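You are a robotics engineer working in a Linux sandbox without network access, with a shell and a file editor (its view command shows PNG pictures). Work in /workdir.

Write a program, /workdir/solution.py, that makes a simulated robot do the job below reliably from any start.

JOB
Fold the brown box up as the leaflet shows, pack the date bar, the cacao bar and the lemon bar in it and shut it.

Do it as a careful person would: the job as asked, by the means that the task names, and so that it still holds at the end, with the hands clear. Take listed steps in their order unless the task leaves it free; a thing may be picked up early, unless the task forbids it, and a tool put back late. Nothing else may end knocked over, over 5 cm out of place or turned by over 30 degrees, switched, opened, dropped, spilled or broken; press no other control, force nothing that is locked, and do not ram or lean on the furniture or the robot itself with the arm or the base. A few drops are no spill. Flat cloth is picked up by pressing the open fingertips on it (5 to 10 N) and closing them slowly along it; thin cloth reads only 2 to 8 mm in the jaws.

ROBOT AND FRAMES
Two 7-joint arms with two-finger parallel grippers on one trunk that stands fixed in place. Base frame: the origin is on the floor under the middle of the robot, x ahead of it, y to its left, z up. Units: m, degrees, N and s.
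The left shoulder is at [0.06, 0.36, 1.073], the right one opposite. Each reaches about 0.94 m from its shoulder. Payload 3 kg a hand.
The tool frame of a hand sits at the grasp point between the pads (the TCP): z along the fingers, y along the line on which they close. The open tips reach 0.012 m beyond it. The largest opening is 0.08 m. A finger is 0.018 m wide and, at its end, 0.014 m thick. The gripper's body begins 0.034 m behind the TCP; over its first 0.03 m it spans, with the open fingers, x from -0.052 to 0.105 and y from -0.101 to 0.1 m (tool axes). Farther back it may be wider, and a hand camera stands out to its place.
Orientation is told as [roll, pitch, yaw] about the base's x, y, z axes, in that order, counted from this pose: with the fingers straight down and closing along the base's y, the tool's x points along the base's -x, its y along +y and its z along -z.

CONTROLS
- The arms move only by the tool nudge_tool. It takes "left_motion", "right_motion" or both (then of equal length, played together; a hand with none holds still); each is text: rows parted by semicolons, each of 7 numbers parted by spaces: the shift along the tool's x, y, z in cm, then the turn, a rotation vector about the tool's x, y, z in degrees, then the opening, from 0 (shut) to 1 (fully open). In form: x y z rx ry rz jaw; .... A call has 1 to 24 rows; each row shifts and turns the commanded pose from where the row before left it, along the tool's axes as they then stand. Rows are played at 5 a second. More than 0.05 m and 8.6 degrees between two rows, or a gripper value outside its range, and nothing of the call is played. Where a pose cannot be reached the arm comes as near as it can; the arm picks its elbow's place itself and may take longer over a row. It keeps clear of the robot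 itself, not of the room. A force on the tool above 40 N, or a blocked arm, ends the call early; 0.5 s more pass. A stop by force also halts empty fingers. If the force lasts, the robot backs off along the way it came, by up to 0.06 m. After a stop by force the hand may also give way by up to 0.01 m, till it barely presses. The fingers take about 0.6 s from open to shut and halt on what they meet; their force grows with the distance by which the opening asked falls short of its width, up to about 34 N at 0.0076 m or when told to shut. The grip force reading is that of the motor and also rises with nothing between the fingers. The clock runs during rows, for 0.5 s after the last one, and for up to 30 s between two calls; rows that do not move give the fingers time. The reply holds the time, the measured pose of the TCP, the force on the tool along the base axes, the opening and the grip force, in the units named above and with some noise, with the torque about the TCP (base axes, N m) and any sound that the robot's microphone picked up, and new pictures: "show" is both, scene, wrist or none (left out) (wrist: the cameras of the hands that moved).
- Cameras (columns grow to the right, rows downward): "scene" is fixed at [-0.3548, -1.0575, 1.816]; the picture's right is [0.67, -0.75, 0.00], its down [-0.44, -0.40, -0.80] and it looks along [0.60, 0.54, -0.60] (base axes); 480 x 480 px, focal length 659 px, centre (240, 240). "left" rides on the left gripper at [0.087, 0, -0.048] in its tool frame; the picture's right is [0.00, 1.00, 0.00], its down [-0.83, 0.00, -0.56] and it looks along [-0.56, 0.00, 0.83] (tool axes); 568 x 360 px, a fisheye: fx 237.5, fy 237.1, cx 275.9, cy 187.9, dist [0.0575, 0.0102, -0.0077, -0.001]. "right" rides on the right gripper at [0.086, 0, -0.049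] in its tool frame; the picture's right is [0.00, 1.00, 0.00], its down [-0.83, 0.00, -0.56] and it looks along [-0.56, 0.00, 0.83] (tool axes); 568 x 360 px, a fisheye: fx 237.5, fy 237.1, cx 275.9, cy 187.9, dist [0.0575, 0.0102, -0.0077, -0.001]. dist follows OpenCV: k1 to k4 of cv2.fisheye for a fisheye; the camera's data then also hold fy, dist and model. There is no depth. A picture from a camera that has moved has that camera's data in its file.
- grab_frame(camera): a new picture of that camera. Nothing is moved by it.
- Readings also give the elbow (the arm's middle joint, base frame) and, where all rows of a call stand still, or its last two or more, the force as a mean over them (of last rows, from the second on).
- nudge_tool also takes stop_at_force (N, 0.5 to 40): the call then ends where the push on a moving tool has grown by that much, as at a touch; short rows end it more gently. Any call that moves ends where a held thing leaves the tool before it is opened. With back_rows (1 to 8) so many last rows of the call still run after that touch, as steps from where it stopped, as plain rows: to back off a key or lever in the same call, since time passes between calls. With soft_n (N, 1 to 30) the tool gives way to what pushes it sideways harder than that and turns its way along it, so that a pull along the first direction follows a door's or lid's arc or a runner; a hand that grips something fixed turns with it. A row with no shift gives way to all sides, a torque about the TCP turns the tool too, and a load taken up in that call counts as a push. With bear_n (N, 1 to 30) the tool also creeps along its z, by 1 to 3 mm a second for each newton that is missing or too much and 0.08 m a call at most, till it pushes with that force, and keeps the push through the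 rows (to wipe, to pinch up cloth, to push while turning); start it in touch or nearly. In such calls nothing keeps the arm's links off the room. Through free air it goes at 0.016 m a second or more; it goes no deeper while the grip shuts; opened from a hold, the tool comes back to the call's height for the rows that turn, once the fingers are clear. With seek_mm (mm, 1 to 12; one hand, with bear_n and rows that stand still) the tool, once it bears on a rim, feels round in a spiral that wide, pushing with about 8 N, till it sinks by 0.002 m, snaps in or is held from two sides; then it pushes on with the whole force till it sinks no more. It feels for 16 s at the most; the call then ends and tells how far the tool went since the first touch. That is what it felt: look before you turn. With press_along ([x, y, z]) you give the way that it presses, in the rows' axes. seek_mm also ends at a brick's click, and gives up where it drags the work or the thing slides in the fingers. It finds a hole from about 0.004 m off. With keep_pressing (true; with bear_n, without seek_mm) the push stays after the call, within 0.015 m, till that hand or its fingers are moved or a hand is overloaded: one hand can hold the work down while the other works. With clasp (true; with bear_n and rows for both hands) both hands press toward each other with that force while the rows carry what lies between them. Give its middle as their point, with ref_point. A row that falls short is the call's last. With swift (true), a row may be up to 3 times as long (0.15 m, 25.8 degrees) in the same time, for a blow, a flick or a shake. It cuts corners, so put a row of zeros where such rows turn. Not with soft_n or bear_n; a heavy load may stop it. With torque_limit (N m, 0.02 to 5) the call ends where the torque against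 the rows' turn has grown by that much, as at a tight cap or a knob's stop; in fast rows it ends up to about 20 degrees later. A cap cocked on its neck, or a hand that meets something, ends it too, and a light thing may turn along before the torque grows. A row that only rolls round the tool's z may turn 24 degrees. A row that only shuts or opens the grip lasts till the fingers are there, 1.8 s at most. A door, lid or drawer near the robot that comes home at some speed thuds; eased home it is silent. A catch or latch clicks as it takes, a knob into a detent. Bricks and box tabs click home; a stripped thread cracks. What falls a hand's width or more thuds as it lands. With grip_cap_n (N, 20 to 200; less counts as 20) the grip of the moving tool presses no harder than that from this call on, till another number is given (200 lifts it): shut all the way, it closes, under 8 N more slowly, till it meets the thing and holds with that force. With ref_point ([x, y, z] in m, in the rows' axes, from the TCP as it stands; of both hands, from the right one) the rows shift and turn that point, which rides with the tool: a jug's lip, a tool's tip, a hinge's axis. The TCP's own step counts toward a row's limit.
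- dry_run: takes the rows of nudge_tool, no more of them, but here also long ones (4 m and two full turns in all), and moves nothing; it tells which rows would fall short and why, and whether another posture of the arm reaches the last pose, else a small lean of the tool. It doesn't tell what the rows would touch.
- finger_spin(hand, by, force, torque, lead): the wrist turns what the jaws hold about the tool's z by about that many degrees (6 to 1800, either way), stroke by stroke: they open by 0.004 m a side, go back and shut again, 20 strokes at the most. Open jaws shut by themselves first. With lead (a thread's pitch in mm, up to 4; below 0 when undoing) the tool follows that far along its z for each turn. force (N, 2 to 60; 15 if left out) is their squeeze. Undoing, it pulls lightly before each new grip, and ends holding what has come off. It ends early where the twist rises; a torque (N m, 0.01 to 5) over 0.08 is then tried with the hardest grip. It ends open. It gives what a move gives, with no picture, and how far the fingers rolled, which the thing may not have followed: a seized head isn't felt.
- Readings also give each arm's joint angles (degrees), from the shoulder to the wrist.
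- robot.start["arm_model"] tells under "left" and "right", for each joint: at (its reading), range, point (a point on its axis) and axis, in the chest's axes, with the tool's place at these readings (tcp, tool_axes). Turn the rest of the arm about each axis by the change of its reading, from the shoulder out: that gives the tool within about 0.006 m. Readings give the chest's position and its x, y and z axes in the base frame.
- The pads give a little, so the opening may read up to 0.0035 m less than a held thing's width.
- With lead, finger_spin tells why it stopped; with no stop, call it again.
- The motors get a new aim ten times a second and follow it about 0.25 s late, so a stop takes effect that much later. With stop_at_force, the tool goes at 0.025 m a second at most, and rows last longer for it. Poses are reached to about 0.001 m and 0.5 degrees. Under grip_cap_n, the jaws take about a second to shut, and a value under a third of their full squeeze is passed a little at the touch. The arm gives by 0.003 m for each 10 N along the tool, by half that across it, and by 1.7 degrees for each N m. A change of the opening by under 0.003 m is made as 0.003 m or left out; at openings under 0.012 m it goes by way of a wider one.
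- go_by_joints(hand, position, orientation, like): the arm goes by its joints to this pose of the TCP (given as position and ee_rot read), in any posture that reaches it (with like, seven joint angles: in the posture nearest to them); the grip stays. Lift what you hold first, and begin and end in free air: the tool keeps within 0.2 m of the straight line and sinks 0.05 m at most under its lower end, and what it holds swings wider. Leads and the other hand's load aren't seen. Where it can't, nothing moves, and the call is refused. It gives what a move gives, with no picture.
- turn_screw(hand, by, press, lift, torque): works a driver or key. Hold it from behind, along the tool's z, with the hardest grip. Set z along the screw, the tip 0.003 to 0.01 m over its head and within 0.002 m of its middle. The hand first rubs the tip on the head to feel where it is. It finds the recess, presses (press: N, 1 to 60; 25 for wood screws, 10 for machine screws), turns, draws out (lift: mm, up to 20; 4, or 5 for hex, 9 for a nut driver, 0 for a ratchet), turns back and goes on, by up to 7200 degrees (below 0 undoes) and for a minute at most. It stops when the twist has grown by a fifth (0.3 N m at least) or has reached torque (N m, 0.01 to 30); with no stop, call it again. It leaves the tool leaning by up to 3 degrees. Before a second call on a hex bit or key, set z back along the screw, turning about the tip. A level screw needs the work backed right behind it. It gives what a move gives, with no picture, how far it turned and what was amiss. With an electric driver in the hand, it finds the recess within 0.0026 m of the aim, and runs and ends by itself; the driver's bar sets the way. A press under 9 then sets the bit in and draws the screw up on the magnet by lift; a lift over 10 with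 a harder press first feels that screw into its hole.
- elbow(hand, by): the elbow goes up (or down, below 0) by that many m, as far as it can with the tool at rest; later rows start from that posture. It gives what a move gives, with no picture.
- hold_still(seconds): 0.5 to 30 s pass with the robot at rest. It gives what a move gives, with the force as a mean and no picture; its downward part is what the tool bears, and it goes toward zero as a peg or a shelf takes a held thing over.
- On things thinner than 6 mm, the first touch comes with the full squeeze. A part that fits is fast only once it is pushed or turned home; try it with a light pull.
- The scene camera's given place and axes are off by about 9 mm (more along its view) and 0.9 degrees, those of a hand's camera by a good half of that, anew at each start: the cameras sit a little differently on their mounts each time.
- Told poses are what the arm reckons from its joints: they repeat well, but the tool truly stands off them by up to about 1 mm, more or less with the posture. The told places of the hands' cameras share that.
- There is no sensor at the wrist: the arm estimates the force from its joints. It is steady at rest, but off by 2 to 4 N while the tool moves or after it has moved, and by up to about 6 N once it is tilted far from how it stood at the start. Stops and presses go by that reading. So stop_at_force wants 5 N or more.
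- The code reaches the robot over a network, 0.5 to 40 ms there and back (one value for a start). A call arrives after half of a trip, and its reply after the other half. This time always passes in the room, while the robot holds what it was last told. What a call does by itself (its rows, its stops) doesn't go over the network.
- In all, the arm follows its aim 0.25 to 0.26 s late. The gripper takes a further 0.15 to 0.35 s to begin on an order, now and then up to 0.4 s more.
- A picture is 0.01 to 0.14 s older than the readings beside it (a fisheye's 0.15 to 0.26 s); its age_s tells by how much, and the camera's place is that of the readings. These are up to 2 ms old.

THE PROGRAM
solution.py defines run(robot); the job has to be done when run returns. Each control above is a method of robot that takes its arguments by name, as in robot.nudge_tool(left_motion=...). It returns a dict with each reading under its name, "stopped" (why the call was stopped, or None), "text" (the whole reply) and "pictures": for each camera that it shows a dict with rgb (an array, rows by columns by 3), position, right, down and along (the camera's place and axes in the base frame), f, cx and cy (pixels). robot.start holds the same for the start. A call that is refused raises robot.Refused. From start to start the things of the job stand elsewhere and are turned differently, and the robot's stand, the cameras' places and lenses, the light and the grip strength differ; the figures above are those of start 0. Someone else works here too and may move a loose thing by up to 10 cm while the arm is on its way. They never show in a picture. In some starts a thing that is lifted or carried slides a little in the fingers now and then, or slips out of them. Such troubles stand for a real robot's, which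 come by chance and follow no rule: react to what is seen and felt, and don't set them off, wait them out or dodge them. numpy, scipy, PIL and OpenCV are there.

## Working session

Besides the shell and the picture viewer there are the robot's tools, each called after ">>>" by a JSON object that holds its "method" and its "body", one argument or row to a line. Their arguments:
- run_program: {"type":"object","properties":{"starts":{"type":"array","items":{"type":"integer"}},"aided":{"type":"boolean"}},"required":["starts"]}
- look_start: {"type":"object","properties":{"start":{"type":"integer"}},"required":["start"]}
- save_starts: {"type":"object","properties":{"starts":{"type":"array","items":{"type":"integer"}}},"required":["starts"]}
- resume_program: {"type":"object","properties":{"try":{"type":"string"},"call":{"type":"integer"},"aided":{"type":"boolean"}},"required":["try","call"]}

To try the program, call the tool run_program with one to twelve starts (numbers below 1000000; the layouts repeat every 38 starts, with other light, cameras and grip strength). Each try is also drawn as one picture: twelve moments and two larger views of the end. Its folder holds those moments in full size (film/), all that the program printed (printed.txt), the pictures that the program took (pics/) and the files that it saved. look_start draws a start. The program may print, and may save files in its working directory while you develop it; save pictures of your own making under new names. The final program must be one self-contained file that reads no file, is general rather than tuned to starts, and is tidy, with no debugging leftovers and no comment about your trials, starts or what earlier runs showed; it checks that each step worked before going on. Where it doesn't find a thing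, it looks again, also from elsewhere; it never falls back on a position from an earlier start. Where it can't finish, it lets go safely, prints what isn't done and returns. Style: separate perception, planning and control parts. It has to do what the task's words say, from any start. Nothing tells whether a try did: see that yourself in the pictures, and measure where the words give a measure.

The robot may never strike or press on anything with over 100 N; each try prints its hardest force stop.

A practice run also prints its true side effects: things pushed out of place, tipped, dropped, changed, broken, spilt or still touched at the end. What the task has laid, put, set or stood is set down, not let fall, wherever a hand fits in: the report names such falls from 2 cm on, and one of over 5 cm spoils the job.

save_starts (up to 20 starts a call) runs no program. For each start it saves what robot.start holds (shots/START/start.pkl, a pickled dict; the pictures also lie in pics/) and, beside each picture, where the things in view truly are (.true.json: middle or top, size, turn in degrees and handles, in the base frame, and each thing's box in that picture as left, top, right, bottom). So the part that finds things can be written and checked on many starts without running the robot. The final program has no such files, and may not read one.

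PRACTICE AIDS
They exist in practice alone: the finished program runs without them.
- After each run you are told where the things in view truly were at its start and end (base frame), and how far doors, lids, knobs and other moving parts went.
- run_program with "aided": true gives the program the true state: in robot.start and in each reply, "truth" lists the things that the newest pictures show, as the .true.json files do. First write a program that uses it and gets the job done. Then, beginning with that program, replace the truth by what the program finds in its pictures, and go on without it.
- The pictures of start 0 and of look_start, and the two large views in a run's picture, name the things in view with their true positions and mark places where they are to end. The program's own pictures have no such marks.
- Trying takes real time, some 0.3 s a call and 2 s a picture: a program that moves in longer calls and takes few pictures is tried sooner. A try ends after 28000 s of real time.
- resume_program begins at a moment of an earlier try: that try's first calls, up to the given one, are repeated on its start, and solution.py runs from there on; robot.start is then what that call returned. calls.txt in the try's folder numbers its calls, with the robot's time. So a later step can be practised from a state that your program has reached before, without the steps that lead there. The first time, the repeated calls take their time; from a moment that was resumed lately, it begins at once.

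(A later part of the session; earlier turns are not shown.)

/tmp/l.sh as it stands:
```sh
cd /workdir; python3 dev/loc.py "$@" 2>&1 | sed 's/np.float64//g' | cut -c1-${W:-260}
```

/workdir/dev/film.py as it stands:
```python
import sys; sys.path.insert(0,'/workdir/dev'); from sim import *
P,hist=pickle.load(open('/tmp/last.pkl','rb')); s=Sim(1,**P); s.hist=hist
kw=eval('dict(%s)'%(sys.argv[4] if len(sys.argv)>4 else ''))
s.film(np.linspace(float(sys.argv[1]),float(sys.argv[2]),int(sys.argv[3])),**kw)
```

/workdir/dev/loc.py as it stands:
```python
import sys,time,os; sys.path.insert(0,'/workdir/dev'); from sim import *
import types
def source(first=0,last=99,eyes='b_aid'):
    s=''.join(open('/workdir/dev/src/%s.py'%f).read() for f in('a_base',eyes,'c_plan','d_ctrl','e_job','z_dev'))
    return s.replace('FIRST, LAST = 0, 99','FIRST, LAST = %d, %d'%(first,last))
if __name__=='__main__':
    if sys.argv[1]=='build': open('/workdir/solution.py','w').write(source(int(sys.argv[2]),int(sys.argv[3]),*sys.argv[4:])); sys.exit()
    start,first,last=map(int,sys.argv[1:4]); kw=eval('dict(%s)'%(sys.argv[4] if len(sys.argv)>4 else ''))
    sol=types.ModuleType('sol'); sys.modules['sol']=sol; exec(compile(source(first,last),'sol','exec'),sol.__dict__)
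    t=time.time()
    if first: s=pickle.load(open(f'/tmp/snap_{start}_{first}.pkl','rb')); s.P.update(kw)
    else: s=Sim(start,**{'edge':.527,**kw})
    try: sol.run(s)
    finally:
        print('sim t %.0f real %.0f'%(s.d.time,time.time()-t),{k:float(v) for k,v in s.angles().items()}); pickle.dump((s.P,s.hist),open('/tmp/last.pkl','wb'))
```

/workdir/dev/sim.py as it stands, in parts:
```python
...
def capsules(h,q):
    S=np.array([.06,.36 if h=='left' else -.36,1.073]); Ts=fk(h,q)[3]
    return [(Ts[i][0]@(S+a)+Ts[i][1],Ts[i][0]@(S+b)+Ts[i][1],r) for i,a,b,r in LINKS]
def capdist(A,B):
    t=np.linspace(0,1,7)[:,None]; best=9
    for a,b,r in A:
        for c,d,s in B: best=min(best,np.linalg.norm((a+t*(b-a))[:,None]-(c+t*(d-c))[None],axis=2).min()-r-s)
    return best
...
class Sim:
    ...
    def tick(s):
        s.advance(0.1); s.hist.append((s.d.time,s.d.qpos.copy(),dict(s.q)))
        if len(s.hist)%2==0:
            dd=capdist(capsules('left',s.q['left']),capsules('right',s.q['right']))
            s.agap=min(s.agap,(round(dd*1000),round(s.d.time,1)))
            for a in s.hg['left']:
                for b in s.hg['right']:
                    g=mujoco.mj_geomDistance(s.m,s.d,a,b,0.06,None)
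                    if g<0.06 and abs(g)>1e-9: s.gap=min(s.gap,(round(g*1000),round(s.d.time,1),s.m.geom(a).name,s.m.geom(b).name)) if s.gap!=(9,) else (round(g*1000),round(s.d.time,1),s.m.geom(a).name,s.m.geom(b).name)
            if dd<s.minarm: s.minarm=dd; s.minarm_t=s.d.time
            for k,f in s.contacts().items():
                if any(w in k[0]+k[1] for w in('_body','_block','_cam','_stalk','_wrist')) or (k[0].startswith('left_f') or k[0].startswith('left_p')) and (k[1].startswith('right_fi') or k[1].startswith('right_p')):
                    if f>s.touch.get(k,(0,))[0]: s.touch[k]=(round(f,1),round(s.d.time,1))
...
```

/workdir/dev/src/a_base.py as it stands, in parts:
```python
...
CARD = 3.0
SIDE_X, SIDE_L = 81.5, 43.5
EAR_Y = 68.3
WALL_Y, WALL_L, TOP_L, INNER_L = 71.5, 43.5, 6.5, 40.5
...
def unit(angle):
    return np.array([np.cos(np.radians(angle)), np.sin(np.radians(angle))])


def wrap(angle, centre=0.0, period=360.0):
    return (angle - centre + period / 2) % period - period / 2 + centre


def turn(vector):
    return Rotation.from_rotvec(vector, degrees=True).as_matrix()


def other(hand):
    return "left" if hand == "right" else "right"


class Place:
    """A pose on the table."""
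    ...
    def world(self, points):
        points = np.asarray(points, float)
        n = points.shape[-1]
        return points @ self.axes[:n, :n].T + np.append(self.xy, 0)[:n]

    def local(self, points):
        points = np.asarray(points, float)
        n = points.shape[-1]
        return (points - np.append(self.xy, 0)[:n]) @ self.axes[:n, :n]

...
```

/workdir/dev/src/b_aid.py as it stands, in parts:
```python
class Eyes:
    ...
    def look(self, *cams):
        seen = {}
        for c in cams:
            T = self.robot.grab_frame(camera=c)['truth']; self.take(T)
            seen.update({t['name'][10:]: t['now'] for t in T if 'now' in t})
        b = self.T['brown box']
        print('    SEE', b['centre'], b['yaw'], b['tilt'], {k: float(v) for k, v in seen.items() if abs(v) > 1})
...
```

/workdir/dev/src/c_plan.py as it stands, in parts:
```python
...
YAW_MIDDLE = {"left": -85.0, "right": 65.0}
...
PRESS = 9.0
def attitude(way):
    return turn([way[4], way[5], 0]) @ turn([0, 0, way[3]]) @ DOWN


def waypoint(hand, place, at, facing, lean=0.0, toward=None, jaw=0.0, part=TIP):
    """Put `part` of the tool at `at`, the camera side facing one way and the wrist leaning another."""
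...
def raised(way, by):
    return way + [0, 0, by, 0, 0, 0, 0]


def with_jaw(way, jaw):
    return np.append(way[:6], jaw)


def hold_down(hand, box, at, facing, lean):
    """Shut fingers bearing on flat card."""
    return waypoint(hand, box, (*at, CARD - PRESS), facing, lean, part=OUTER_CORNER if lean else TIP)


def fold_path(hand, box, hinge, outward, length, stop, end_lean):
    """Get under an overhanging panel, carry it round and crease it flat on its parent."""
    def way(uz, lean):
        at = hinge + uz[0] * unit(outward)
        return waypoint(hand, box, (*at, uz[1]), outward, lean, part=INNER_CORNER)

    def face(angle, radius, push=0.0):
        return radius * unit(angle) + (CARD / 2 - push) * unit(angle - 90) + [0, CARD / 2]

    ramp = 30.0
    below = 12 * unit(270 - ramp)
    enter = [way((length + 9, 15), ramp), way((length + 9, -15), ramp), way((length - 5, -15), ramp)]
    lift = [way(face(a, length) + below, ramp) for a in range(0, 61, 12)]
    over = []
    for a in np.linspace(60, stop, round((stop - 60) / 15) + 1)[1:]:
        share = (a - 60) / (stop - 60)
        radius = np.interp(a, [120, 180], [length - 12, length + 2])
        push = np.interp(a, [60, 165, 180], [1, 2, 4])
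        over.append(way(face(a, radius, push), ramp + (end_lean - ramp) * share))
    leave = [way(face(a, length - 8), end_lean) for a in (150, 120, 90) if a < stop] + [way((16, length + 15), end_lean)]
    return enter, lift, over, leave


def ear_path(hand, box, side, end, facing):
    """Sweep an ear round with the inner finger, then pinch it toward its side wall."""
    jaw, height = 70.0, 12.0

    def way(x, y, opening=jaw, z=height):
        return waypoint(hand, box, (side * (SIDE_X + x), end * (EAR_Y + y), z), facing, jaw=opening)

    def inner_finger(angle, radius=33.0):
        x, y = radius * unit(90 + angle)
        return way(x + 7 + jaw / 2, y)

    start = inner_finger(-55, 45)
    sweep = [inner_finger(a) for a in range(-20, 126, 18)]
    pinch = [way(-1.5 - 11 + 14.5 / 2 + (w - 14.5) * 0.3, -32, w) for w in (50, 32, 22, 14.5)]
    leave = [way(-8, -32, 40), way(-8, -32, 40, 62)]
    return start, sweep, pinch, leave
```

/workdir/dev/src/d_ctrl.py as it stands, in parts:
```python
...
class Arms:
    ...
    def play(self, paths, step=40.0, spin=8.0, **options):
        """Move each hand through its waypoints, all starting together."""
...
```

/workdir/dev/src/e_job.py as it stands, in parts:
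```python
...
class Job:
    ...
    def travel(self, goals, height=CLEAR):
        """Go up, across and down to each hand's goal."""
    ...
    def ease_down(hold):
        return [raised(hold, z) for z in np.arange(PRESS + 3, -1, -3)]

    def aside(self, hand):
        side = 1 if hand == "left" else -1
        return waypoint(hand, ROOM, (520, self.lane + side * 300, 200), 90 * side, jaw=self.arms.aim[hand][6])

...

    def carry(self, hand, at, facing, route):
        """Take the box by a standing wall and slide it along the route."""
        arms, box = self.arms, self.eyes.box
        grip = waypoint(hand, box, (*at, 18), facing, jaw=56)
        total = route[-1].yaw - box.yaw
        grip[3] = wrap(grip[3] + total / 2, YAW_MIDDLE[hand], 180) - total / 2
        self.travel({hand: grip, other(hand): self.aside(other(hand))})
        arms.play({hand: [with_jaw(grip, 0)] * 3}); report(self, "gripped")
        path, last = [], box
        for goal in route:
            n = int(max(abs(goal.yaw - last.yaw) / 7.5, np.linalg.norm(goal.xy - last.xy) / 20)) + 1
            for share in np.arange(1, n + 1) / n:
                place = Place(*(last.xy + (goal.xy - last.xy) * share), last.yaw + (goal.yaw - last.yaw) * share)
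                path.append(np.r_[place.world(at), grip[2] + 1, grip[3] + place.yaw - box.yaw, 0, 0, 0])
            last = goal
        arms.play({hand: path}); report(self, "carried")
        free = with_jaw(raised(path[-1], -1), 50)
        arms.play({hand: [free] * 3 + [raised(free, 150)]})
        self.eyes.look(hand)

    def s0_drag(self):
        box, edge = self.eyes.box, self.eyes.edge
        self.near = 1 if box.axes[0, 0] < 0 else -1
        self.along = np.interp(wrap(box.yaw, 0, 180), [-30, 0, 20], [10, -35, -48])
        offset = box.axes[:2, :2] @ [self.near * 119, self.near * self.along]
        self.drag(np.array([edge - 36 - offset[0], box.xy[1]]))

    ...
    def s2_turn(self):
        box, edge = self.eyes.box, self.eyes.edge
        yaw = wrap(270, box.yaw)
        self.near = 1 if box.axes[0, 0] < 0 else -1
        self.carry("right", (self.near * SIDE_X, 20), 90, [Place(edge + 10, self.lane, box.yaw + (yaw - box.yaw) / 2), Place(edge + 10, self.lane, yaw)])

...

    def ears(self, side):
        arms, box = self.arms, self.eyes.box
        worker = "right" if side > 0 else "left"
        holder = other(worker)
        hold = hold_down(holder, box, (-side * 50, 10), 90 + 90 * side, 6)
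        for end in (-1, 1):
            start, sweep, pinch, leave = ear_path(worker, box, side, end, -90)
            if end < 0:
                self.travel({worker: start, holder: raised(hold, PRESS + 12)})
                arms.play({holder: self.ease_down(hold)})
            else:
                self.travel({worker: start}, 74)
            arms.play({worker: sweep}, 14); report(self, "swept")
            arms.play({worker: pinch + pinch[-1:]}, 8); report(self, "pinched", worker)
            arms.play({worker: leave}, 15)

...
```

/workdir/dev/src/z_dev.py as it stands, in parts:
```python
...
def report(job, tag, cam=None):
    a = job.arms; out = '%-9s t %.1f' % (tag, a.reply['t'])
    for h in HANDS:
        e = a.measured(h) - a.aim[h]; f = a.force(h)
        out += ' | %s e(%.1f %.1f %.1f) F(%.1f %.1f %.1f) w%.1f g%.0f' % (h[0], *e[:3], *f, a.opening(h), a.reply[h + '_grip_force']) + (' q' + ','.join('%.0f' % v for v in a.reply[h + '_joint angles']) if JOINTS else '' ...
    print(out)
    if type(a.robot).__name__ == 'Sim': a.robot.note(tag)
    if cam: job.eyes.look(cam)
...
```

View /workdir/dev/v/f.png

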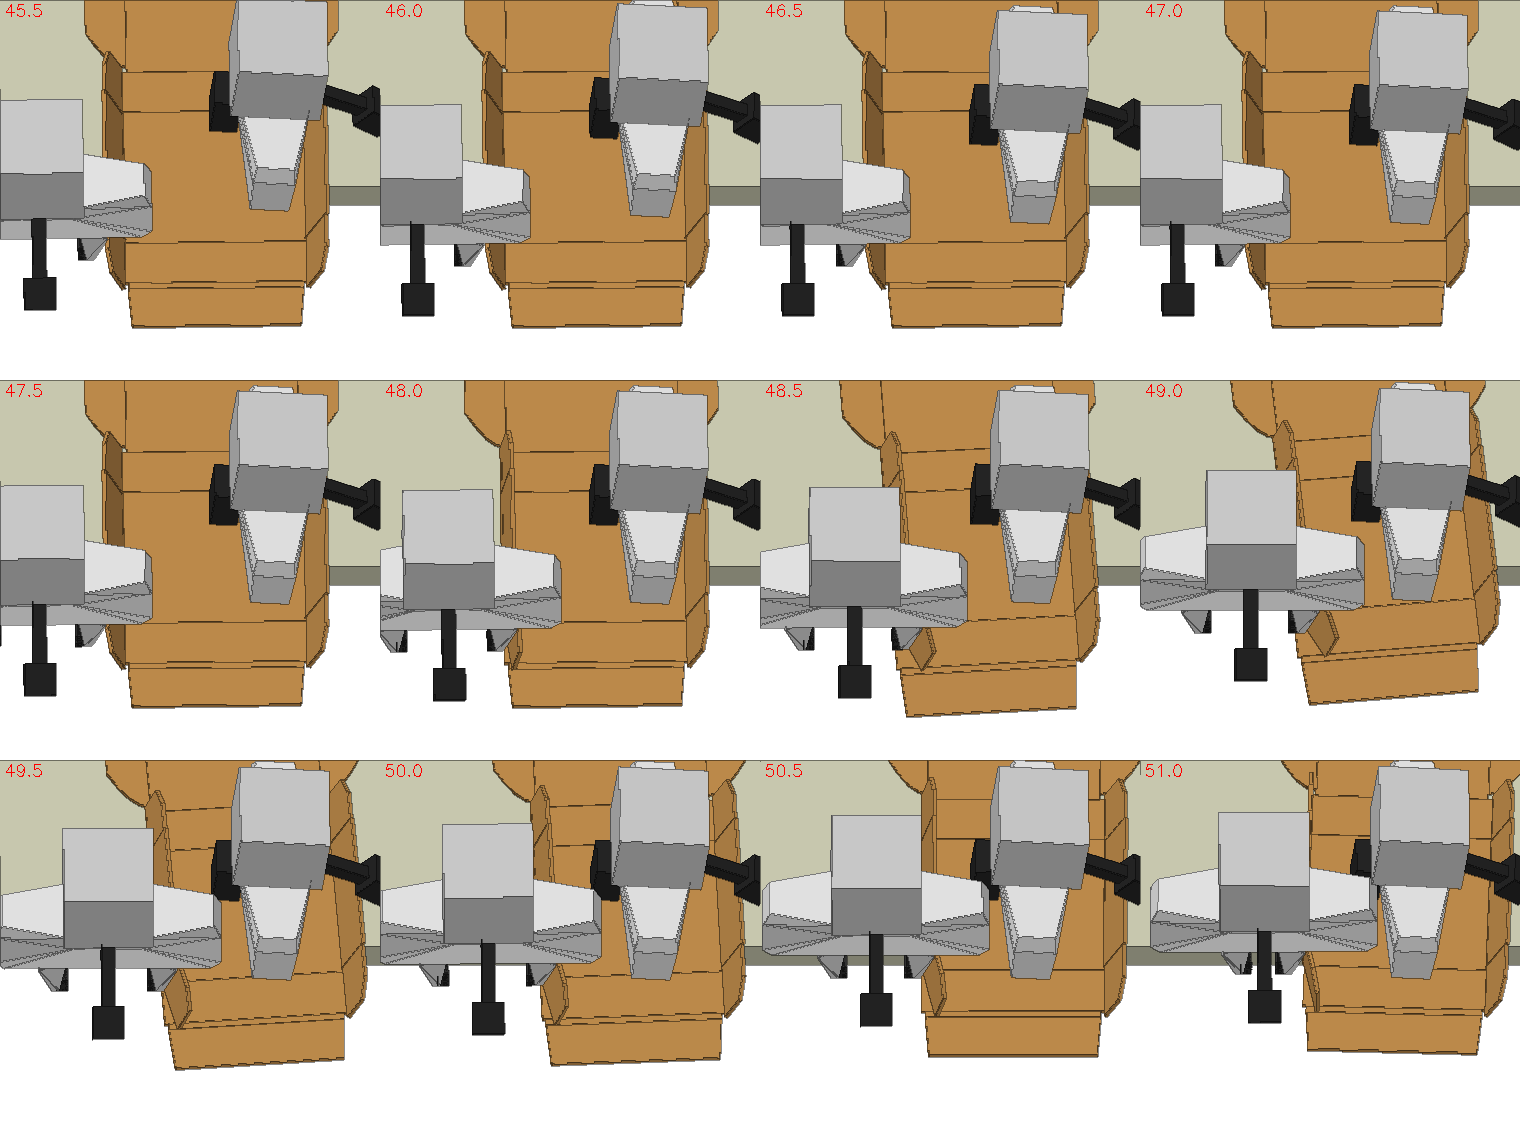

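```bash
cd /workdir; python3 - <<'E'
import sys; sys.path.insert(0,'dev'); from sub import sub
s=open('dev/src/c_plan.py').read()
s=s[:s.index('def ear_path')]+'''def at_side(hand, box, side, x, y, z, jaw):
    """Jaws across a side wall; x counts outward from the wall, y from the middle toward this hand's end."""
    end = -1 if hand == "left" else 1
    lean = np.array([4.0 * side, 14.0 * end])
    toward = np.degrees(np.arctan2(lean[1], lean[0]))
    return waypoint(hand, box, (side * (SIDE_X + x), end * y, z), 90 * end, np.linalg.norm(lean), toward, jaw)


def ear_path(hand, box, side, stop):
    """Sweep the ear at this hand's end round with the inner finger."""
    jaw = 66.0

    def way(angle, radius):
        x, y = radius * unit(90 + angle)
        return at_side(hand, box, side, x + 9 + jaw / 2, EAR_Y + y - 2, 25, jaw)

    return way(-62, 50), [way(a, 32) for a in np.linspace(-25, stop, 8)]


def roll_path(box, x):
    """Raise the front wall, turn the inner wall over its top and fork it down inside."""
    jaw = 31.0

    def way(uz, lean, across, opening=jaw):
        ref = waypoint("left", box, (x, -WALL_Y - uz[0], uz[1]), 180, lean, -90, opening)
        inward = np.sign(attitude(ref)[:, 1] @ box.axes[:, 1])
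        return waypoint("left", box, (x, -WALL_Y - uz[0], uz[1]), 180, lean, -90, opening, (0, inward * across, 12))

    def face(angle, radius, height=CARD / 2):
        return radius * unit(angle) + CARD / 2 * unit(angle - 90) + [0, height]

    back, length, top = jaw / 2 + 13.5, WALL_L + TOP_L + INNER_L + 1.5, WALL_L + CARD / 2
    below = 12 * unit(240)
    enter = [way(uz, 50, back) for uz in ((length + 10, 15), (length + 10, -15), (length - 5, -15))]
    lift = [way(face(a, length) + below, 50, back) for a in range(0, 61, 10)]
    lift += [way(face(a, length - 13), lean, back) for a, lean in ((70, 43), (80, 36), (90, 29))]
    over = [way(face(a, r, top), lean, back) for a, r, lean in ((110, 34, 26), (130, 35, 23), (150, 37, 20), (162, 40, 20))]
    down = [way((0.5, z), lean, -jaw / 2) for z, lean in ((35, 20), (29, 14), (24, 7), (19, 0))]
    pinch = [way((-TOP_L / 2 - (w - 9.5) / 2, 19), 0, 0, w) for w in (22, 15)] + [way((-TOP_L / 2, 19), 0, 0, 0)] * 3
    return enter, lift, over, down, pinch


'''
open('dev/src/c_plan.py','w').write(s)
s=open('dev/src/e_job.py').read()
a,b=s.index('    def carry('),s.index('    def s0_drag')
s=s[:a]+'''    def carry(self, hand, grip, route):
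        """Take the box by a standing wall and slide it along the route."""
        arms, box = self.arms, self.eyes.box
        self.travel({hand: grip, other(hand): self.aside(other(hand))})
        arms.play({hand: [with_jaw(grip, 0)] * 3}); report(self, "gripped")
        path, last = [], box
        for goal in route:
            n = int(max(abs(goal.yaw - last.yaw) / 7.5, np.linalg.norm(goal.xy - last.xy) / 20)) + 1
            for share in np.arange(1, n + 1) / n:
                place = Place(*(last.xy + (goal.xy - last.xy) * share), last.yaw + (goal.yaw - last.yaw) * share)
                spin = place.yaw - box.yaw
                path.append(np.r_[place.world(box.local(grip[:3])), grip[3] + spin, turn([0, 0, spin])[:2, :2] @ grip[4:6], 0])
            last = goal
        arms.play({hand: path}); report(self, "carried")

    def turn_box(self, hand, at, facing, route):
        box = self.eyes.box
        grip = waypoint(hand, box, (*at, 20), facing, jaw=56)
        total = route[-1].yaw - box.yaw
        grip[3] = wrap(grip[3] + total / 2, YAW_MIDDLE[hand], 180) - total / 2
        self.carry(hand, grip, route)
        free = with_jaw(self.arms.aim[hand], 50)
        self.arms.play({hand: [free] * 3 + [raised(free, 150)]})
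        self.eyes.look(hand)

'''+s[b:s.index('    def ears(')].replace('self.carry("right", (self.near','self.turn_box("right", (self.near')+'''    def ears(self, box, side):
        """With the right hand on the side wall, fold both of its ears."""
        arms = self.arms
        start, sweep = ear_path("left", box, side, 90)
        self.travel({"left": start})
        arms.play({"left": sweep}, 14); report(self, "swept", "left")
        grip = at_side("left", box, side, 1.5, 54, 22, 40)
        back = ear_path("left", box, side, 45)[1][-1]
        arms.play({"left": [back, raised(back, 35), raised(grip, 38), grip] + [with_jaw(grip, 0)] * 3}, 20); report(self, "left on")
        start, sweep = ear_path("right", box, side, 120)
        free = at_side("right", box, side, 1.5, 52, 22, start[6])
        arms.play({"right": [free] * 3 + [raised(free, 35), raised(start, 32), start]}, 25)
        pinch = [at_side("right", box, side, x, 39, 25, w) for x, w in ((-2, 48), (-2, 30), (-1, 16), (0, 7), (0, 7))]
        arms.play({"right": sweep + pinch}, 14); report(self, "pinched", "right")
        free = at_side("right", box, side, -6, 39, 25, 44)
        arms.play({"right": [free] * 3 + [raised(free, 60)]}, 20)
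        arms.play({"left": [grip] * 3 + [raised(grip, 65)]}, 20)

    def s4_ears(self):
        box = self.eyes.box
        goal = Place(self.eyes.edge + 32, self.lane, wrap(235, box.yaw))
        self.carry("right", at_side("right", box, 1, 1.5, 52, 22, 60), [goal])
        self.ears(goal, 1)
        self.eyes.look("right", "left")

    def s5_ears(self):
        box = self.eyes.box
        grip = at_side("right", box, -1, 1.5, 52, 22, 60)
        self.travel({"right": grip, "left": raised(ear_path("left", box, -1, 90)[0], 70)})
        self.arms.play({"right": [with_jaw(grip, 0)] * 3}); report(self, "gripped")
        self.ears(box, -1)
        self.eyes.look("right", "left")

    def s6_roll(self):
        arms, box = self.arms, self.eyes.box
        enter, lift, over, down, pinch = roll_path(box, -40)
        hold = hold_down("right", box, (52, 35), 0, 6)
        self.travel({"left": raised(enter[0], 10), "right": raised(hold, PRESS + 12)})
        arms.play({"left": enter, "right": self.ease_down(hold)}, 7); report(self, "entered")
        arms.play({"left": lift}, 12); report(self, "lifted", "left")
        arms.play({"left": over}, 10); report(self, "over", "left")
        arms.play({"left": down}, 5); report(self, "down", "left")
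        arms.play({"left": pinch}, 5); report(self, "pinched", "left")
        free = with_jaw(pinch[-1], 40)
        arms.play({"left": [free] * 3 + [raised(free, 100)], "right": [raised(hold, 100)]}, 20)
        self.eyes.look("left")


'''
open('dev/src/e_job.py','w').write(s)
sub('c_plan','[60, 165, 180], [1, 2, 4]','[60, 135, 165, 180], [1, 4, 3, 4]')
E
bash /tmp/l.sh 1 0 6 v=1 | sed -n '/s4_ears/,$p'
```

```text
== s4_ears
   -- hand gap (58, 39.7, 'left_block', 'right_block') arm gap (52, 39.5) touch {} maxF 16
gripped   t 47.2 | l e(0.0 0.0 -0.1) F(0.3 -0.6 -0.4) w-2.2 g20 | r e(0.3 0.5 1.3) F(-0.8 -0.5 2.4) w3.0 g32
         {'right_pad1_1|right_side': 13.8, 'right_pad1_2|right_side': 18.2, 'right_pad-1_1|right_side': 18.5, 'right_pad-1_2|right_side': 14.2}
carried   t 48.7 | l e(0.0 0.0 -0.1) F(0.1 -0.8 -0.9) w-2.2 g20 | r e(0.9 0.4 1.3) F(1.8 0.4 1.5) w3.0 g32
         {'right_pad1_1|right_side': 14.1, 'right_pad1_2|right_side': 17.9, 'right_pad-1_1|right_side': 18.3, 'right_pad-1_2|right_side': 14.5}
swept     t 55.0 | l e(-0.2 0.9 -0.7) F(-1.1 2.0 -0.3) w64.2 g20 | r e(1.0 -0.8 1.2) F(1.9 -1.6 1.1) w3.0 g32
         {'right_pad1_1|right_side': 14.7, 'right_pad1_2|right_side': 17.4, 'right_pad-1_1|right_side': 17.7, 'right_pad-1_2|right_side': 14.9, 'left_pad1_1|right_front_ear': 1.7}
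    SEE [(0.5595), (-0.2001), (0.7415)] -125.3 0.0 {'right side': 86.0, 'left side': 68.1, 'right front ear': 114.0}
left on   t 57.7 | l e(0.1 0.0 0.1) F(-0.1 -0.7 1.9) w3.0 g32 | r e(0.8 -0.4 1.2) F(1.9 -0.8 1.2) w3.0 g32
         {'left_pad1_1|right_side': 12.9, 'left_pad1_2|right_side': 19.6, 'left_pad-1_1|right_side': 19.4, 'left_pad-1_2|right_side': 12.8, 'right_pad1_1|right_side': 16.2, 'right_pad1_2|right_side': 16.3, 'right_pad-1_1|right_side': 16.2, 'right_pad-1_2|right
pinched   t 64.1 | l e(-0.0 0.0 0.1) F(-0.1 -0.6 1.6) w3.0 g32 | r e(0.3 0.1 0.1) F(0.2 0.4 0.4) w6.8 g20
         {'left_pad1_1|right_side': 17.8, 'left_pad1_2|right_side': 14.4, 'left_pad-1_1|right_side': 14.5, 'left_pad-1_2|right_side': 17.9}
    SEE [(0.5582), (-0.1989), (0.7415)] -124.5 0.0 {'right side': 86.0, 'left side': 68.1, 'right front ear': 59.0, 'right back ear': 175.2}
    SEE [(0.5637), (-0.1942), (0.7415)] -125.7 0.0 {'right side': 67.1, 'left side': 68.1, 'right front ear': 58.9, 'right back ear': 93.1}
== s5_ears
   -- hand gap (18, 63.5, 'left_block', 'right_block') arm gap (-5, 67.3) touch {} maxF 15
gripped   t 71.8 | l e(-0.1 0.1 -0.2) F(0.1 -0.9 0.1) w64.0 g1 | r e(-0.0 -0.1 1.0) F(-1.4 -0.4 2.0) w3.0 g32
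         {'left_side|right_pad1_1': 18.5, 'left_side|right_pad1_2': 14.2, 'left_side|right_pad-1_1': 13.9, 'left_side|right_pad-1_2': 18.1}
swept     t 76.1 | l e(-1.1 0.1 -0.6) F(-1.4 0.9 -0.3) w64.9 g15 | r e(1.1 -0.1 0.9) F(0.6 -0.2 1.8) w3.0 g32
         {'left_side|right_pad1_1': 16.4, 'left_side|right_pad1_2': 15.9, 'left_side|right_pad-1_1': 15.9, 'left_side|right_pad-1_2': 16.5}
    SEE [(0.5646), (-0.1945), (0.7415)] -125.3 0.0 {'right side': 67.1, 'left side': 86.1, 'right front ear': 58.9, 'left front ear': 112.2, 'right back ear': 93.1}
left on   t 78.8 | l e(-0.0 0.2 -0.0) F(-0.2 -0.1 1.4) w3.0 g32 | r e(0.6 -0.0 0.9) F(-0.3 0.2 2.0) w3.0 g32
         {'left_pad1_1|left_side': 21.2, 'left_pad1_2|left_side': 11.1, 'left_pad-1_1|left_side': 11.1, 'left_pad-1_2|left_side': 21.3, 'left_side|right_pad1_1': 17.7, 'left_side|right_pad1_2': 14.6, 'left_side|right_pad-1_1': 14.6, 'left_side|right_pad-1_2': 
pinched   t 85.2 | l e(-0.0 0.2 -0.0) F(0.1 0.0 1.0) w3.0 g32 | r e(0.0 -0.0 -0.0) F(-0.6 -0.8 -0.4) w5.1 g18
         {'left_pad1_1|left_side': 10.8, 'left_pad1_2|left_side': 20.3, 'left_pad-1_1|left_side': 21.8, 'left_pad-1_2|left_side': 10.5}
    SEE [(0.5629), (-0.1939), (0.7415)] -126.2 0.0 {'right side': 67.1, 'left side': 86.0, 'right front ear': 58.9, 'left front ear': 57.8, 'right back ear': 93.1, 'left back ear': 176.6}
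    SEE [(0.5606), (-0.2001), (0.7415)] -125.0 0.0 {'right side': 67.1, 'left side': 68.3, 'right front ear': 58.9, 'left front ear': 57.8, 'right back ear': 93.1, 'left back ear': 93.1}
== s6_roll
   -- hand gap (18, 84.7, 'left_block', 'right_block') arm gap (0, 67.9) touch {} maxF 3
  > left hand NEAR LIMIT: row 11 short by 0.003 m 1.0 deg q [ 79.  36. -29. 141.  -0. -32. -47.]
  > left hand NEAR LIMIT: row 1 short by 0.018 m 6.6 deg q [102.  45. -47. 143.   0. -32. -48.]
  > left hand NEAR LIMIT: row 1 short by 0.025 m 9.2 deg q [104.  61. -46. 136.   0. -32. -35.]
entered   t 95.7 | l e(-1.7 -23.9 3.7) F(-1.8 1.6 -0.0) w29.4 g21 | r e(4.2 0.6 9.4) F(2.6 0.8 14.9) w-2.3 g20
         {'base|right_finger1': 10.2, 'right_back_ear|right_body': 4.3}
  > left hand NEAR LIMIT: row 1 short by 0.025 m 9.2 deg q [103.  69. -45. 129.  -0. -32. -30.]
lifted    t 100.0 | l e(-0.0 0.1 -0.3) F(-0.9 0.4 0.0) w29.4 g8 | r e(4.5 -0.1 9.4) F(3.0 -0.6 15.0) w-2.4 g19
         {'base|right_finger1': 12.7, 'right_back_ear|right_body': 1.5}
    SEE [(0.5713), (-0.2145), (0.7415)] -129.3 0.0 {'right side': 71.2, 'left side': 68.3, 'right front ear': 59.0, 'left front ear': 57.8, 'right back ear': 98.1, 'left back ear': 93.1}
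over      t 101.9 | l e(0.0 0.1 -0.2) F(-0.3 0.6 0.7) w33.4 g19 | r e(4.4 -0.1 9.4) F(3.0 -0.6 14.8) w-2.4 g19
         {'base|right_finger1': 13.1, 'right_back_ear|right_body': 1.1}
    SEE [(0.5713), (-0.2145), (0.7415)] -129.3 0.0 {'right side': 71.2, 'left side': 68.3, 'right front ear': 59.0, 'left front ear': 57.8, 'right back ear': 98.3, 'left back ear': 93.1}
down      t 104.0 | l e(0.0 0.1 -0.2) F(-0.4 -0.1 1.7) w30.0 g21 | r e(4.7 0.4 9.4) F(2.7 -0.2 14.7) w-2.4 g19
         {'base|right_finger1': 12.4, 'right_back_ear|right_body': 1.6}
    SEE [(0.5749), (-0.2153), (0.7415)] -133.0 0.0 {'right side': 70.4, 'left side': 68.3, 'right front ear': 59.0, 'left front ear': 57.8, 'right back ear': 96.8, 'left back ear': 93.1}
pinched   t 105.7 | l e(-0.0 0.1 -0.3) F(0.6 -1.1 -0.1) w-2.2 g20 | r e(4.7 0.5 9.4) F(3.0 0.4 14.7) w-2.4 g20
         {'base|right_finger1': 12.4, 'right_back_ear|right_body': 1.7}
    SEE [(0.5755), (-0.2154), (0.7415)] -133.7 0.0 {'right side': 70.2, 'left side': 68.3, 'right front ear': 59.0, 'left front ear': 57.8, 'right back ear': 96.6, 'left back ear': 93.1}
    SEE [(0.5748), (-0.2158), (0.7415)] -133.8 0.0 {'right side': 67.1, 'left side': 68.3, 'right front ear': 58.9, 'left front ear': 57.8, 'right back ear': 93.1, 'left back ear': 93.1}
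   -- hand gap (16, 103.3, 'left_block', 'right_body') arm gap (-12, 103.3) touch {('right_back_ear', 'right_body'): ((12.7), 94.1)} maxF 15
sim t 108 real 32 {'right side': 67.1, 'left side': 68.3, 'right front ear': 58.9, 'left front ear': 57.8, 'right back ear': 93.1, 'left back ear': 93.1, 'front wall': 0.0, 'wall top': -0.0, 'inner wall': -0.0, 'back wall': 0.0, 'lid': 0.0, 'right lid wing': -
```

```bash
cd /workdir; python3 - <<'E'
import sys; sys.path.insert(0,'dev'); from sub import sub
sub('dev/sim.py',"s.agap=min(s.agap,(round(dd*1000),round(s.d.time,1)))","""if dd*1000<s.agap[0]-.5:
                A,B=capsules('left',s.q['left']),capsules('right',s.q['right'])
                s.agap=(round(dd*1000),round(s.d.time,1),min((capdist([a],[b]),i,j) for i,a in enumerate(A) for j,b in enumerate(B))[1:],*[','.join('%d'%v for v in np.degrees(s.q[h])) for h in H])""")
E
bash /tmp/l.sh 1 4 5 | grep -- --;  python3 dev/film.py 52 68 8 "az=20,el=50,span=0.9,centre=(.45,-.15,.9),arms=True"
```

```text
   -- hand gap (18, 63.5, 'left_block', 'right_block') arm gap (-5, 67.3, (6, 4), '60,42,-4,95,-11,31,31', '-8,18,13,132,12,38,-150') touch {} maxF 15
   -- hand gap (18, 84.5, 'left_block', 'right_block') arm gap (0, 67.9, (6, 4), '57,39,-3,100,-10,28,27', '-4,22,13,126,9,40,-144') touch {} maxF 3
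```

View /workdir/dev/v/f.png

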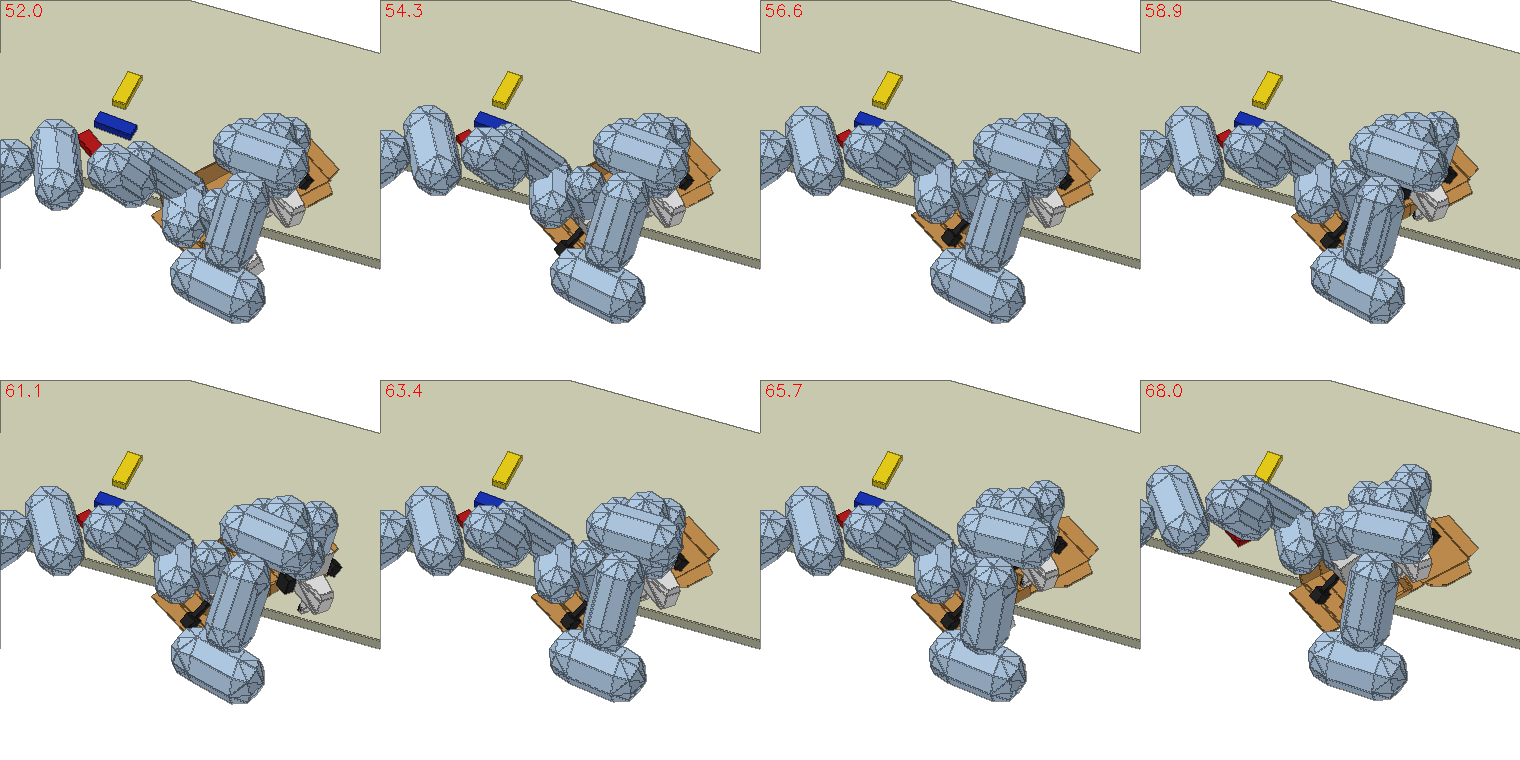

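```bash
cd /workdir; python3 - <<'E'
import sys; sys.path.insert(0,'dev'); from sub import sub
s=open('dev/src/c_plan.py').read()
s=s[:s.index('def roll_path')]+'''def roll_path(box):
    """Raise the front wall, turn the inner wall over its top and fork it down inside."""
    jaw, ramp, first_x, last_x = 31.0, 38.0, 20.0, -54.0

    def way(uz, lean, across, opening=jaw, x=last_x):
        at = (x, -WALL_Y - uz[0], uz[1])
        inward = np.sign(attitude(waypoint("left", box, at, 180))[:, 1] @ box.axes[:, 1])
        return waypoint("left", box, at, 180, lean, -90, opening, (0, inward * across, 12))

    def face(angle, radius, height=CARD / 2, push=0.0):
        return radius * unit(angle) + (CARD / 2 - push) * unit(angle - 90) + [0, height]

    back, length, top = jaw / 2 + 13.5, WALL_L + TOP_L + INNER_L, WALL_L + CARD / 2
    below = 14 * unit(270 - ramp + 19)
    enter = [way(uz, ramp, back, x=first_x) for uz in ((length + 10, 15), (length + 10, -20), (length - 5, -20))]
    lift = [way(face(a, length) + below - [1.5, 0], ramp, back, x=np.interp(a, [30, 70], [first_x, last_x])) for a in range(0, 71, 10)]
    lift += [way(face(a, length - 14), lean, back) for a, lean in ((80, 35), (90, 32))]
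    over = [way(face(a, r, top), lean, back) for a, r, lean in ((110, 34, 30), (130, 35, 28), (150, 38, 27), (160, 41, 26))]
    over.append(way((0.5, 31), 26, -jaw / 2))
    down = [way((0.5, z), lean, -jaw / 2) for z, lean in ((27, 18), (23, 9), (19, 0))]
    pinch = [way((-TOP_L / 2 - (w - 9.5) / 2, 19), 0, 0, w) for w in (22, 15)] + [way((-TOP_L / 2, 19), 0, 0, 0)] * 3
    return enter, lift, over, down, pinch


'''
open('dev/src/c_plan.py','w').write(s)
sub('e_job','self.eyes.edge + 32, self.lane, wrap(235','self.eyes.edge + 35, self.lane, wrap(205')
sub('e_job','roll_path(box, -40)','roll_path(box)')
sub('e_job','hold_down("right", box, (52, 35), 0, 6)','hold_down("right", box, (48, 42), 90, 4)')
sub('e_job','''        arms.play({"left": down}, 5)''','''        arms.play({"right": [raised(hold, 75), self.aside("right")]}, 25)
        arms.play({"left": down}, 5)''')
sub('e_job',', "right": [raised(hold, 100)]}, 20)','}, 20)')
E
bash /tmp/l.sh 1 4 6 v=1 > /tmp/o; grep -- -- /tmp/o; sed -n '/s6_roll/,$p' /tmp/o
```

```text
   -- hand gap (16, 63.5, 'left_block', 'right_block') arm gap (1, 63.3, (6, 4), '51,43,1,106,-6,15,-5', '-7,22,16,142,27,17,-133') touch {} maxF 15
   -- hand gap (18, 85.1, 'left_block', 'right_block') arm gap (12, 68.3, (6, 4), '45,35,4,108,-3,21,-12', '-3,17,12,136,21,29,-124') touch {} maxF 4
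   -- hand gap (11, 103.9, 'left_body', 'right_body') arm gap (39, 89.3, (6, 4), '30,43,9,93,6,31,-37', '6,31,5,111,12,44,-111') touch {('left_cam', 'table'): ((20.4), 95.1)} maxF 17
== s6_roll
   -- hand gap (18, 85.1, 'left_block', 'right_block') arm gap (12, 68.3, (6, 4), '45,35,4,108,-3,21,-12', '-3,17,12,136,21,29,-124') touch {} maxF 4
entered   t 95.9 | l e(0.8 2.8 4.3) F(-2.7 6.1 8.9) w29.4 g8 | r e(0.8 0.1 9.2) F(-3.6 -0.3 17.8) w-2.1 g20
         {'base|right_finger1': 16.1}
lifted    t 101.0 | l e(0.0 0.1 -0.3) F(0.0 1.2 -0.6) w32.5 g11 | r e(2.1 -1.2 9.2) F(-0.9 -2.4 17.0) w-2.2 g20
         {'base|right_finger1': 15.6}
    SEE [(0.5647), (-0.2055), (0.7415)] -155.0 0.0 {'right side': 67.1, 'left side': 68.3, 'right front ear': 59.2, 'left front ear': 57.8, 'right back ear': 93.1, 'left back ear': 93.2}
over      t 103.3 | l e(0.0 0.1 -0.2) F(0.3 0.3 1.0) w28.9 g11 | r e(5.0 -0.5 9.3) F(3.5 -1.4 15.5) w-2.4 g20
         {'base|right_finger1': 14.2}
    SEE [(0.5783), (-0.2126), (0.7415)] -165.4 0.0 {'right side': 67.1, 'left side': 68.3, 'right front ear': 59.2, 'left front ear': 57.8, 'right back ear': 93.1, 'left back ear': 93.2}
down      t 108.5 | l e(-0.0 0.1 -0.2) F(-0.3 1.3 0.5) w33.4 g19 | r e(0.3 0.0 0.1) F(-0.1 1.6 -0.6) w-2.2 g20
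         {}
    SEE [(0.5779), (-0.2126), (0.7415)] -165.4 0.0 {'right side': 67.1, 'left side': 68.3, 'right front ear': 59.2, 'left front ear': 57.8, 'right back ear': 93.1, 'left back ear': 93.2}
pinched   t 110.2 | l e(-0.0 0.2 -0.3) F(0.1 -1.5 0.7) w-2.2 g20 | r e(0.3 0.0 0.1) F(0.2 0.9 -0.5) w-2.2 g20
         {}
    SEE [(0.5779), (-0.2126), (0.7415)] -165.4 0.0 {'right side': 67.1, 'left side': 68.3, 'right front ear': 59.2, 'left front ear': 57.8, 'right back ear': 93.1, 'left back ear': 93.2}
    SEE [(0.5779), (-0.2126), (0.7415)] -165.4 0.0 {'right side': 67.1, 'left side': 68.3, 'right front ear': 59.2, 'left front ear': 57.8, 'right back ear': 93.1, 'left back ear': 93.2}
   -- hand gap (11, 103.9, 'left_body', 'right_body') arm gap (39, 89.3, (6, 4), '30,43,9,93,6,31,-37', '6,31,5,111,12,44,-111') touch {('left_cam', 'table'): ((20.4), 95.1)} maxF 17
sim t 112 real 21 {'right side': 67.1, 'left side': 68.3, 'right front ear': 59.2, 'left front ear': 57.8, 'right back ear': 93.1, 'left back ear': 93.2, 'front wall': 0.0, 'wall top': -0.0, 'inner wall': -0.0, 'back wall': 0.0, 'lid': -0.0, 'right lid wing': 
```

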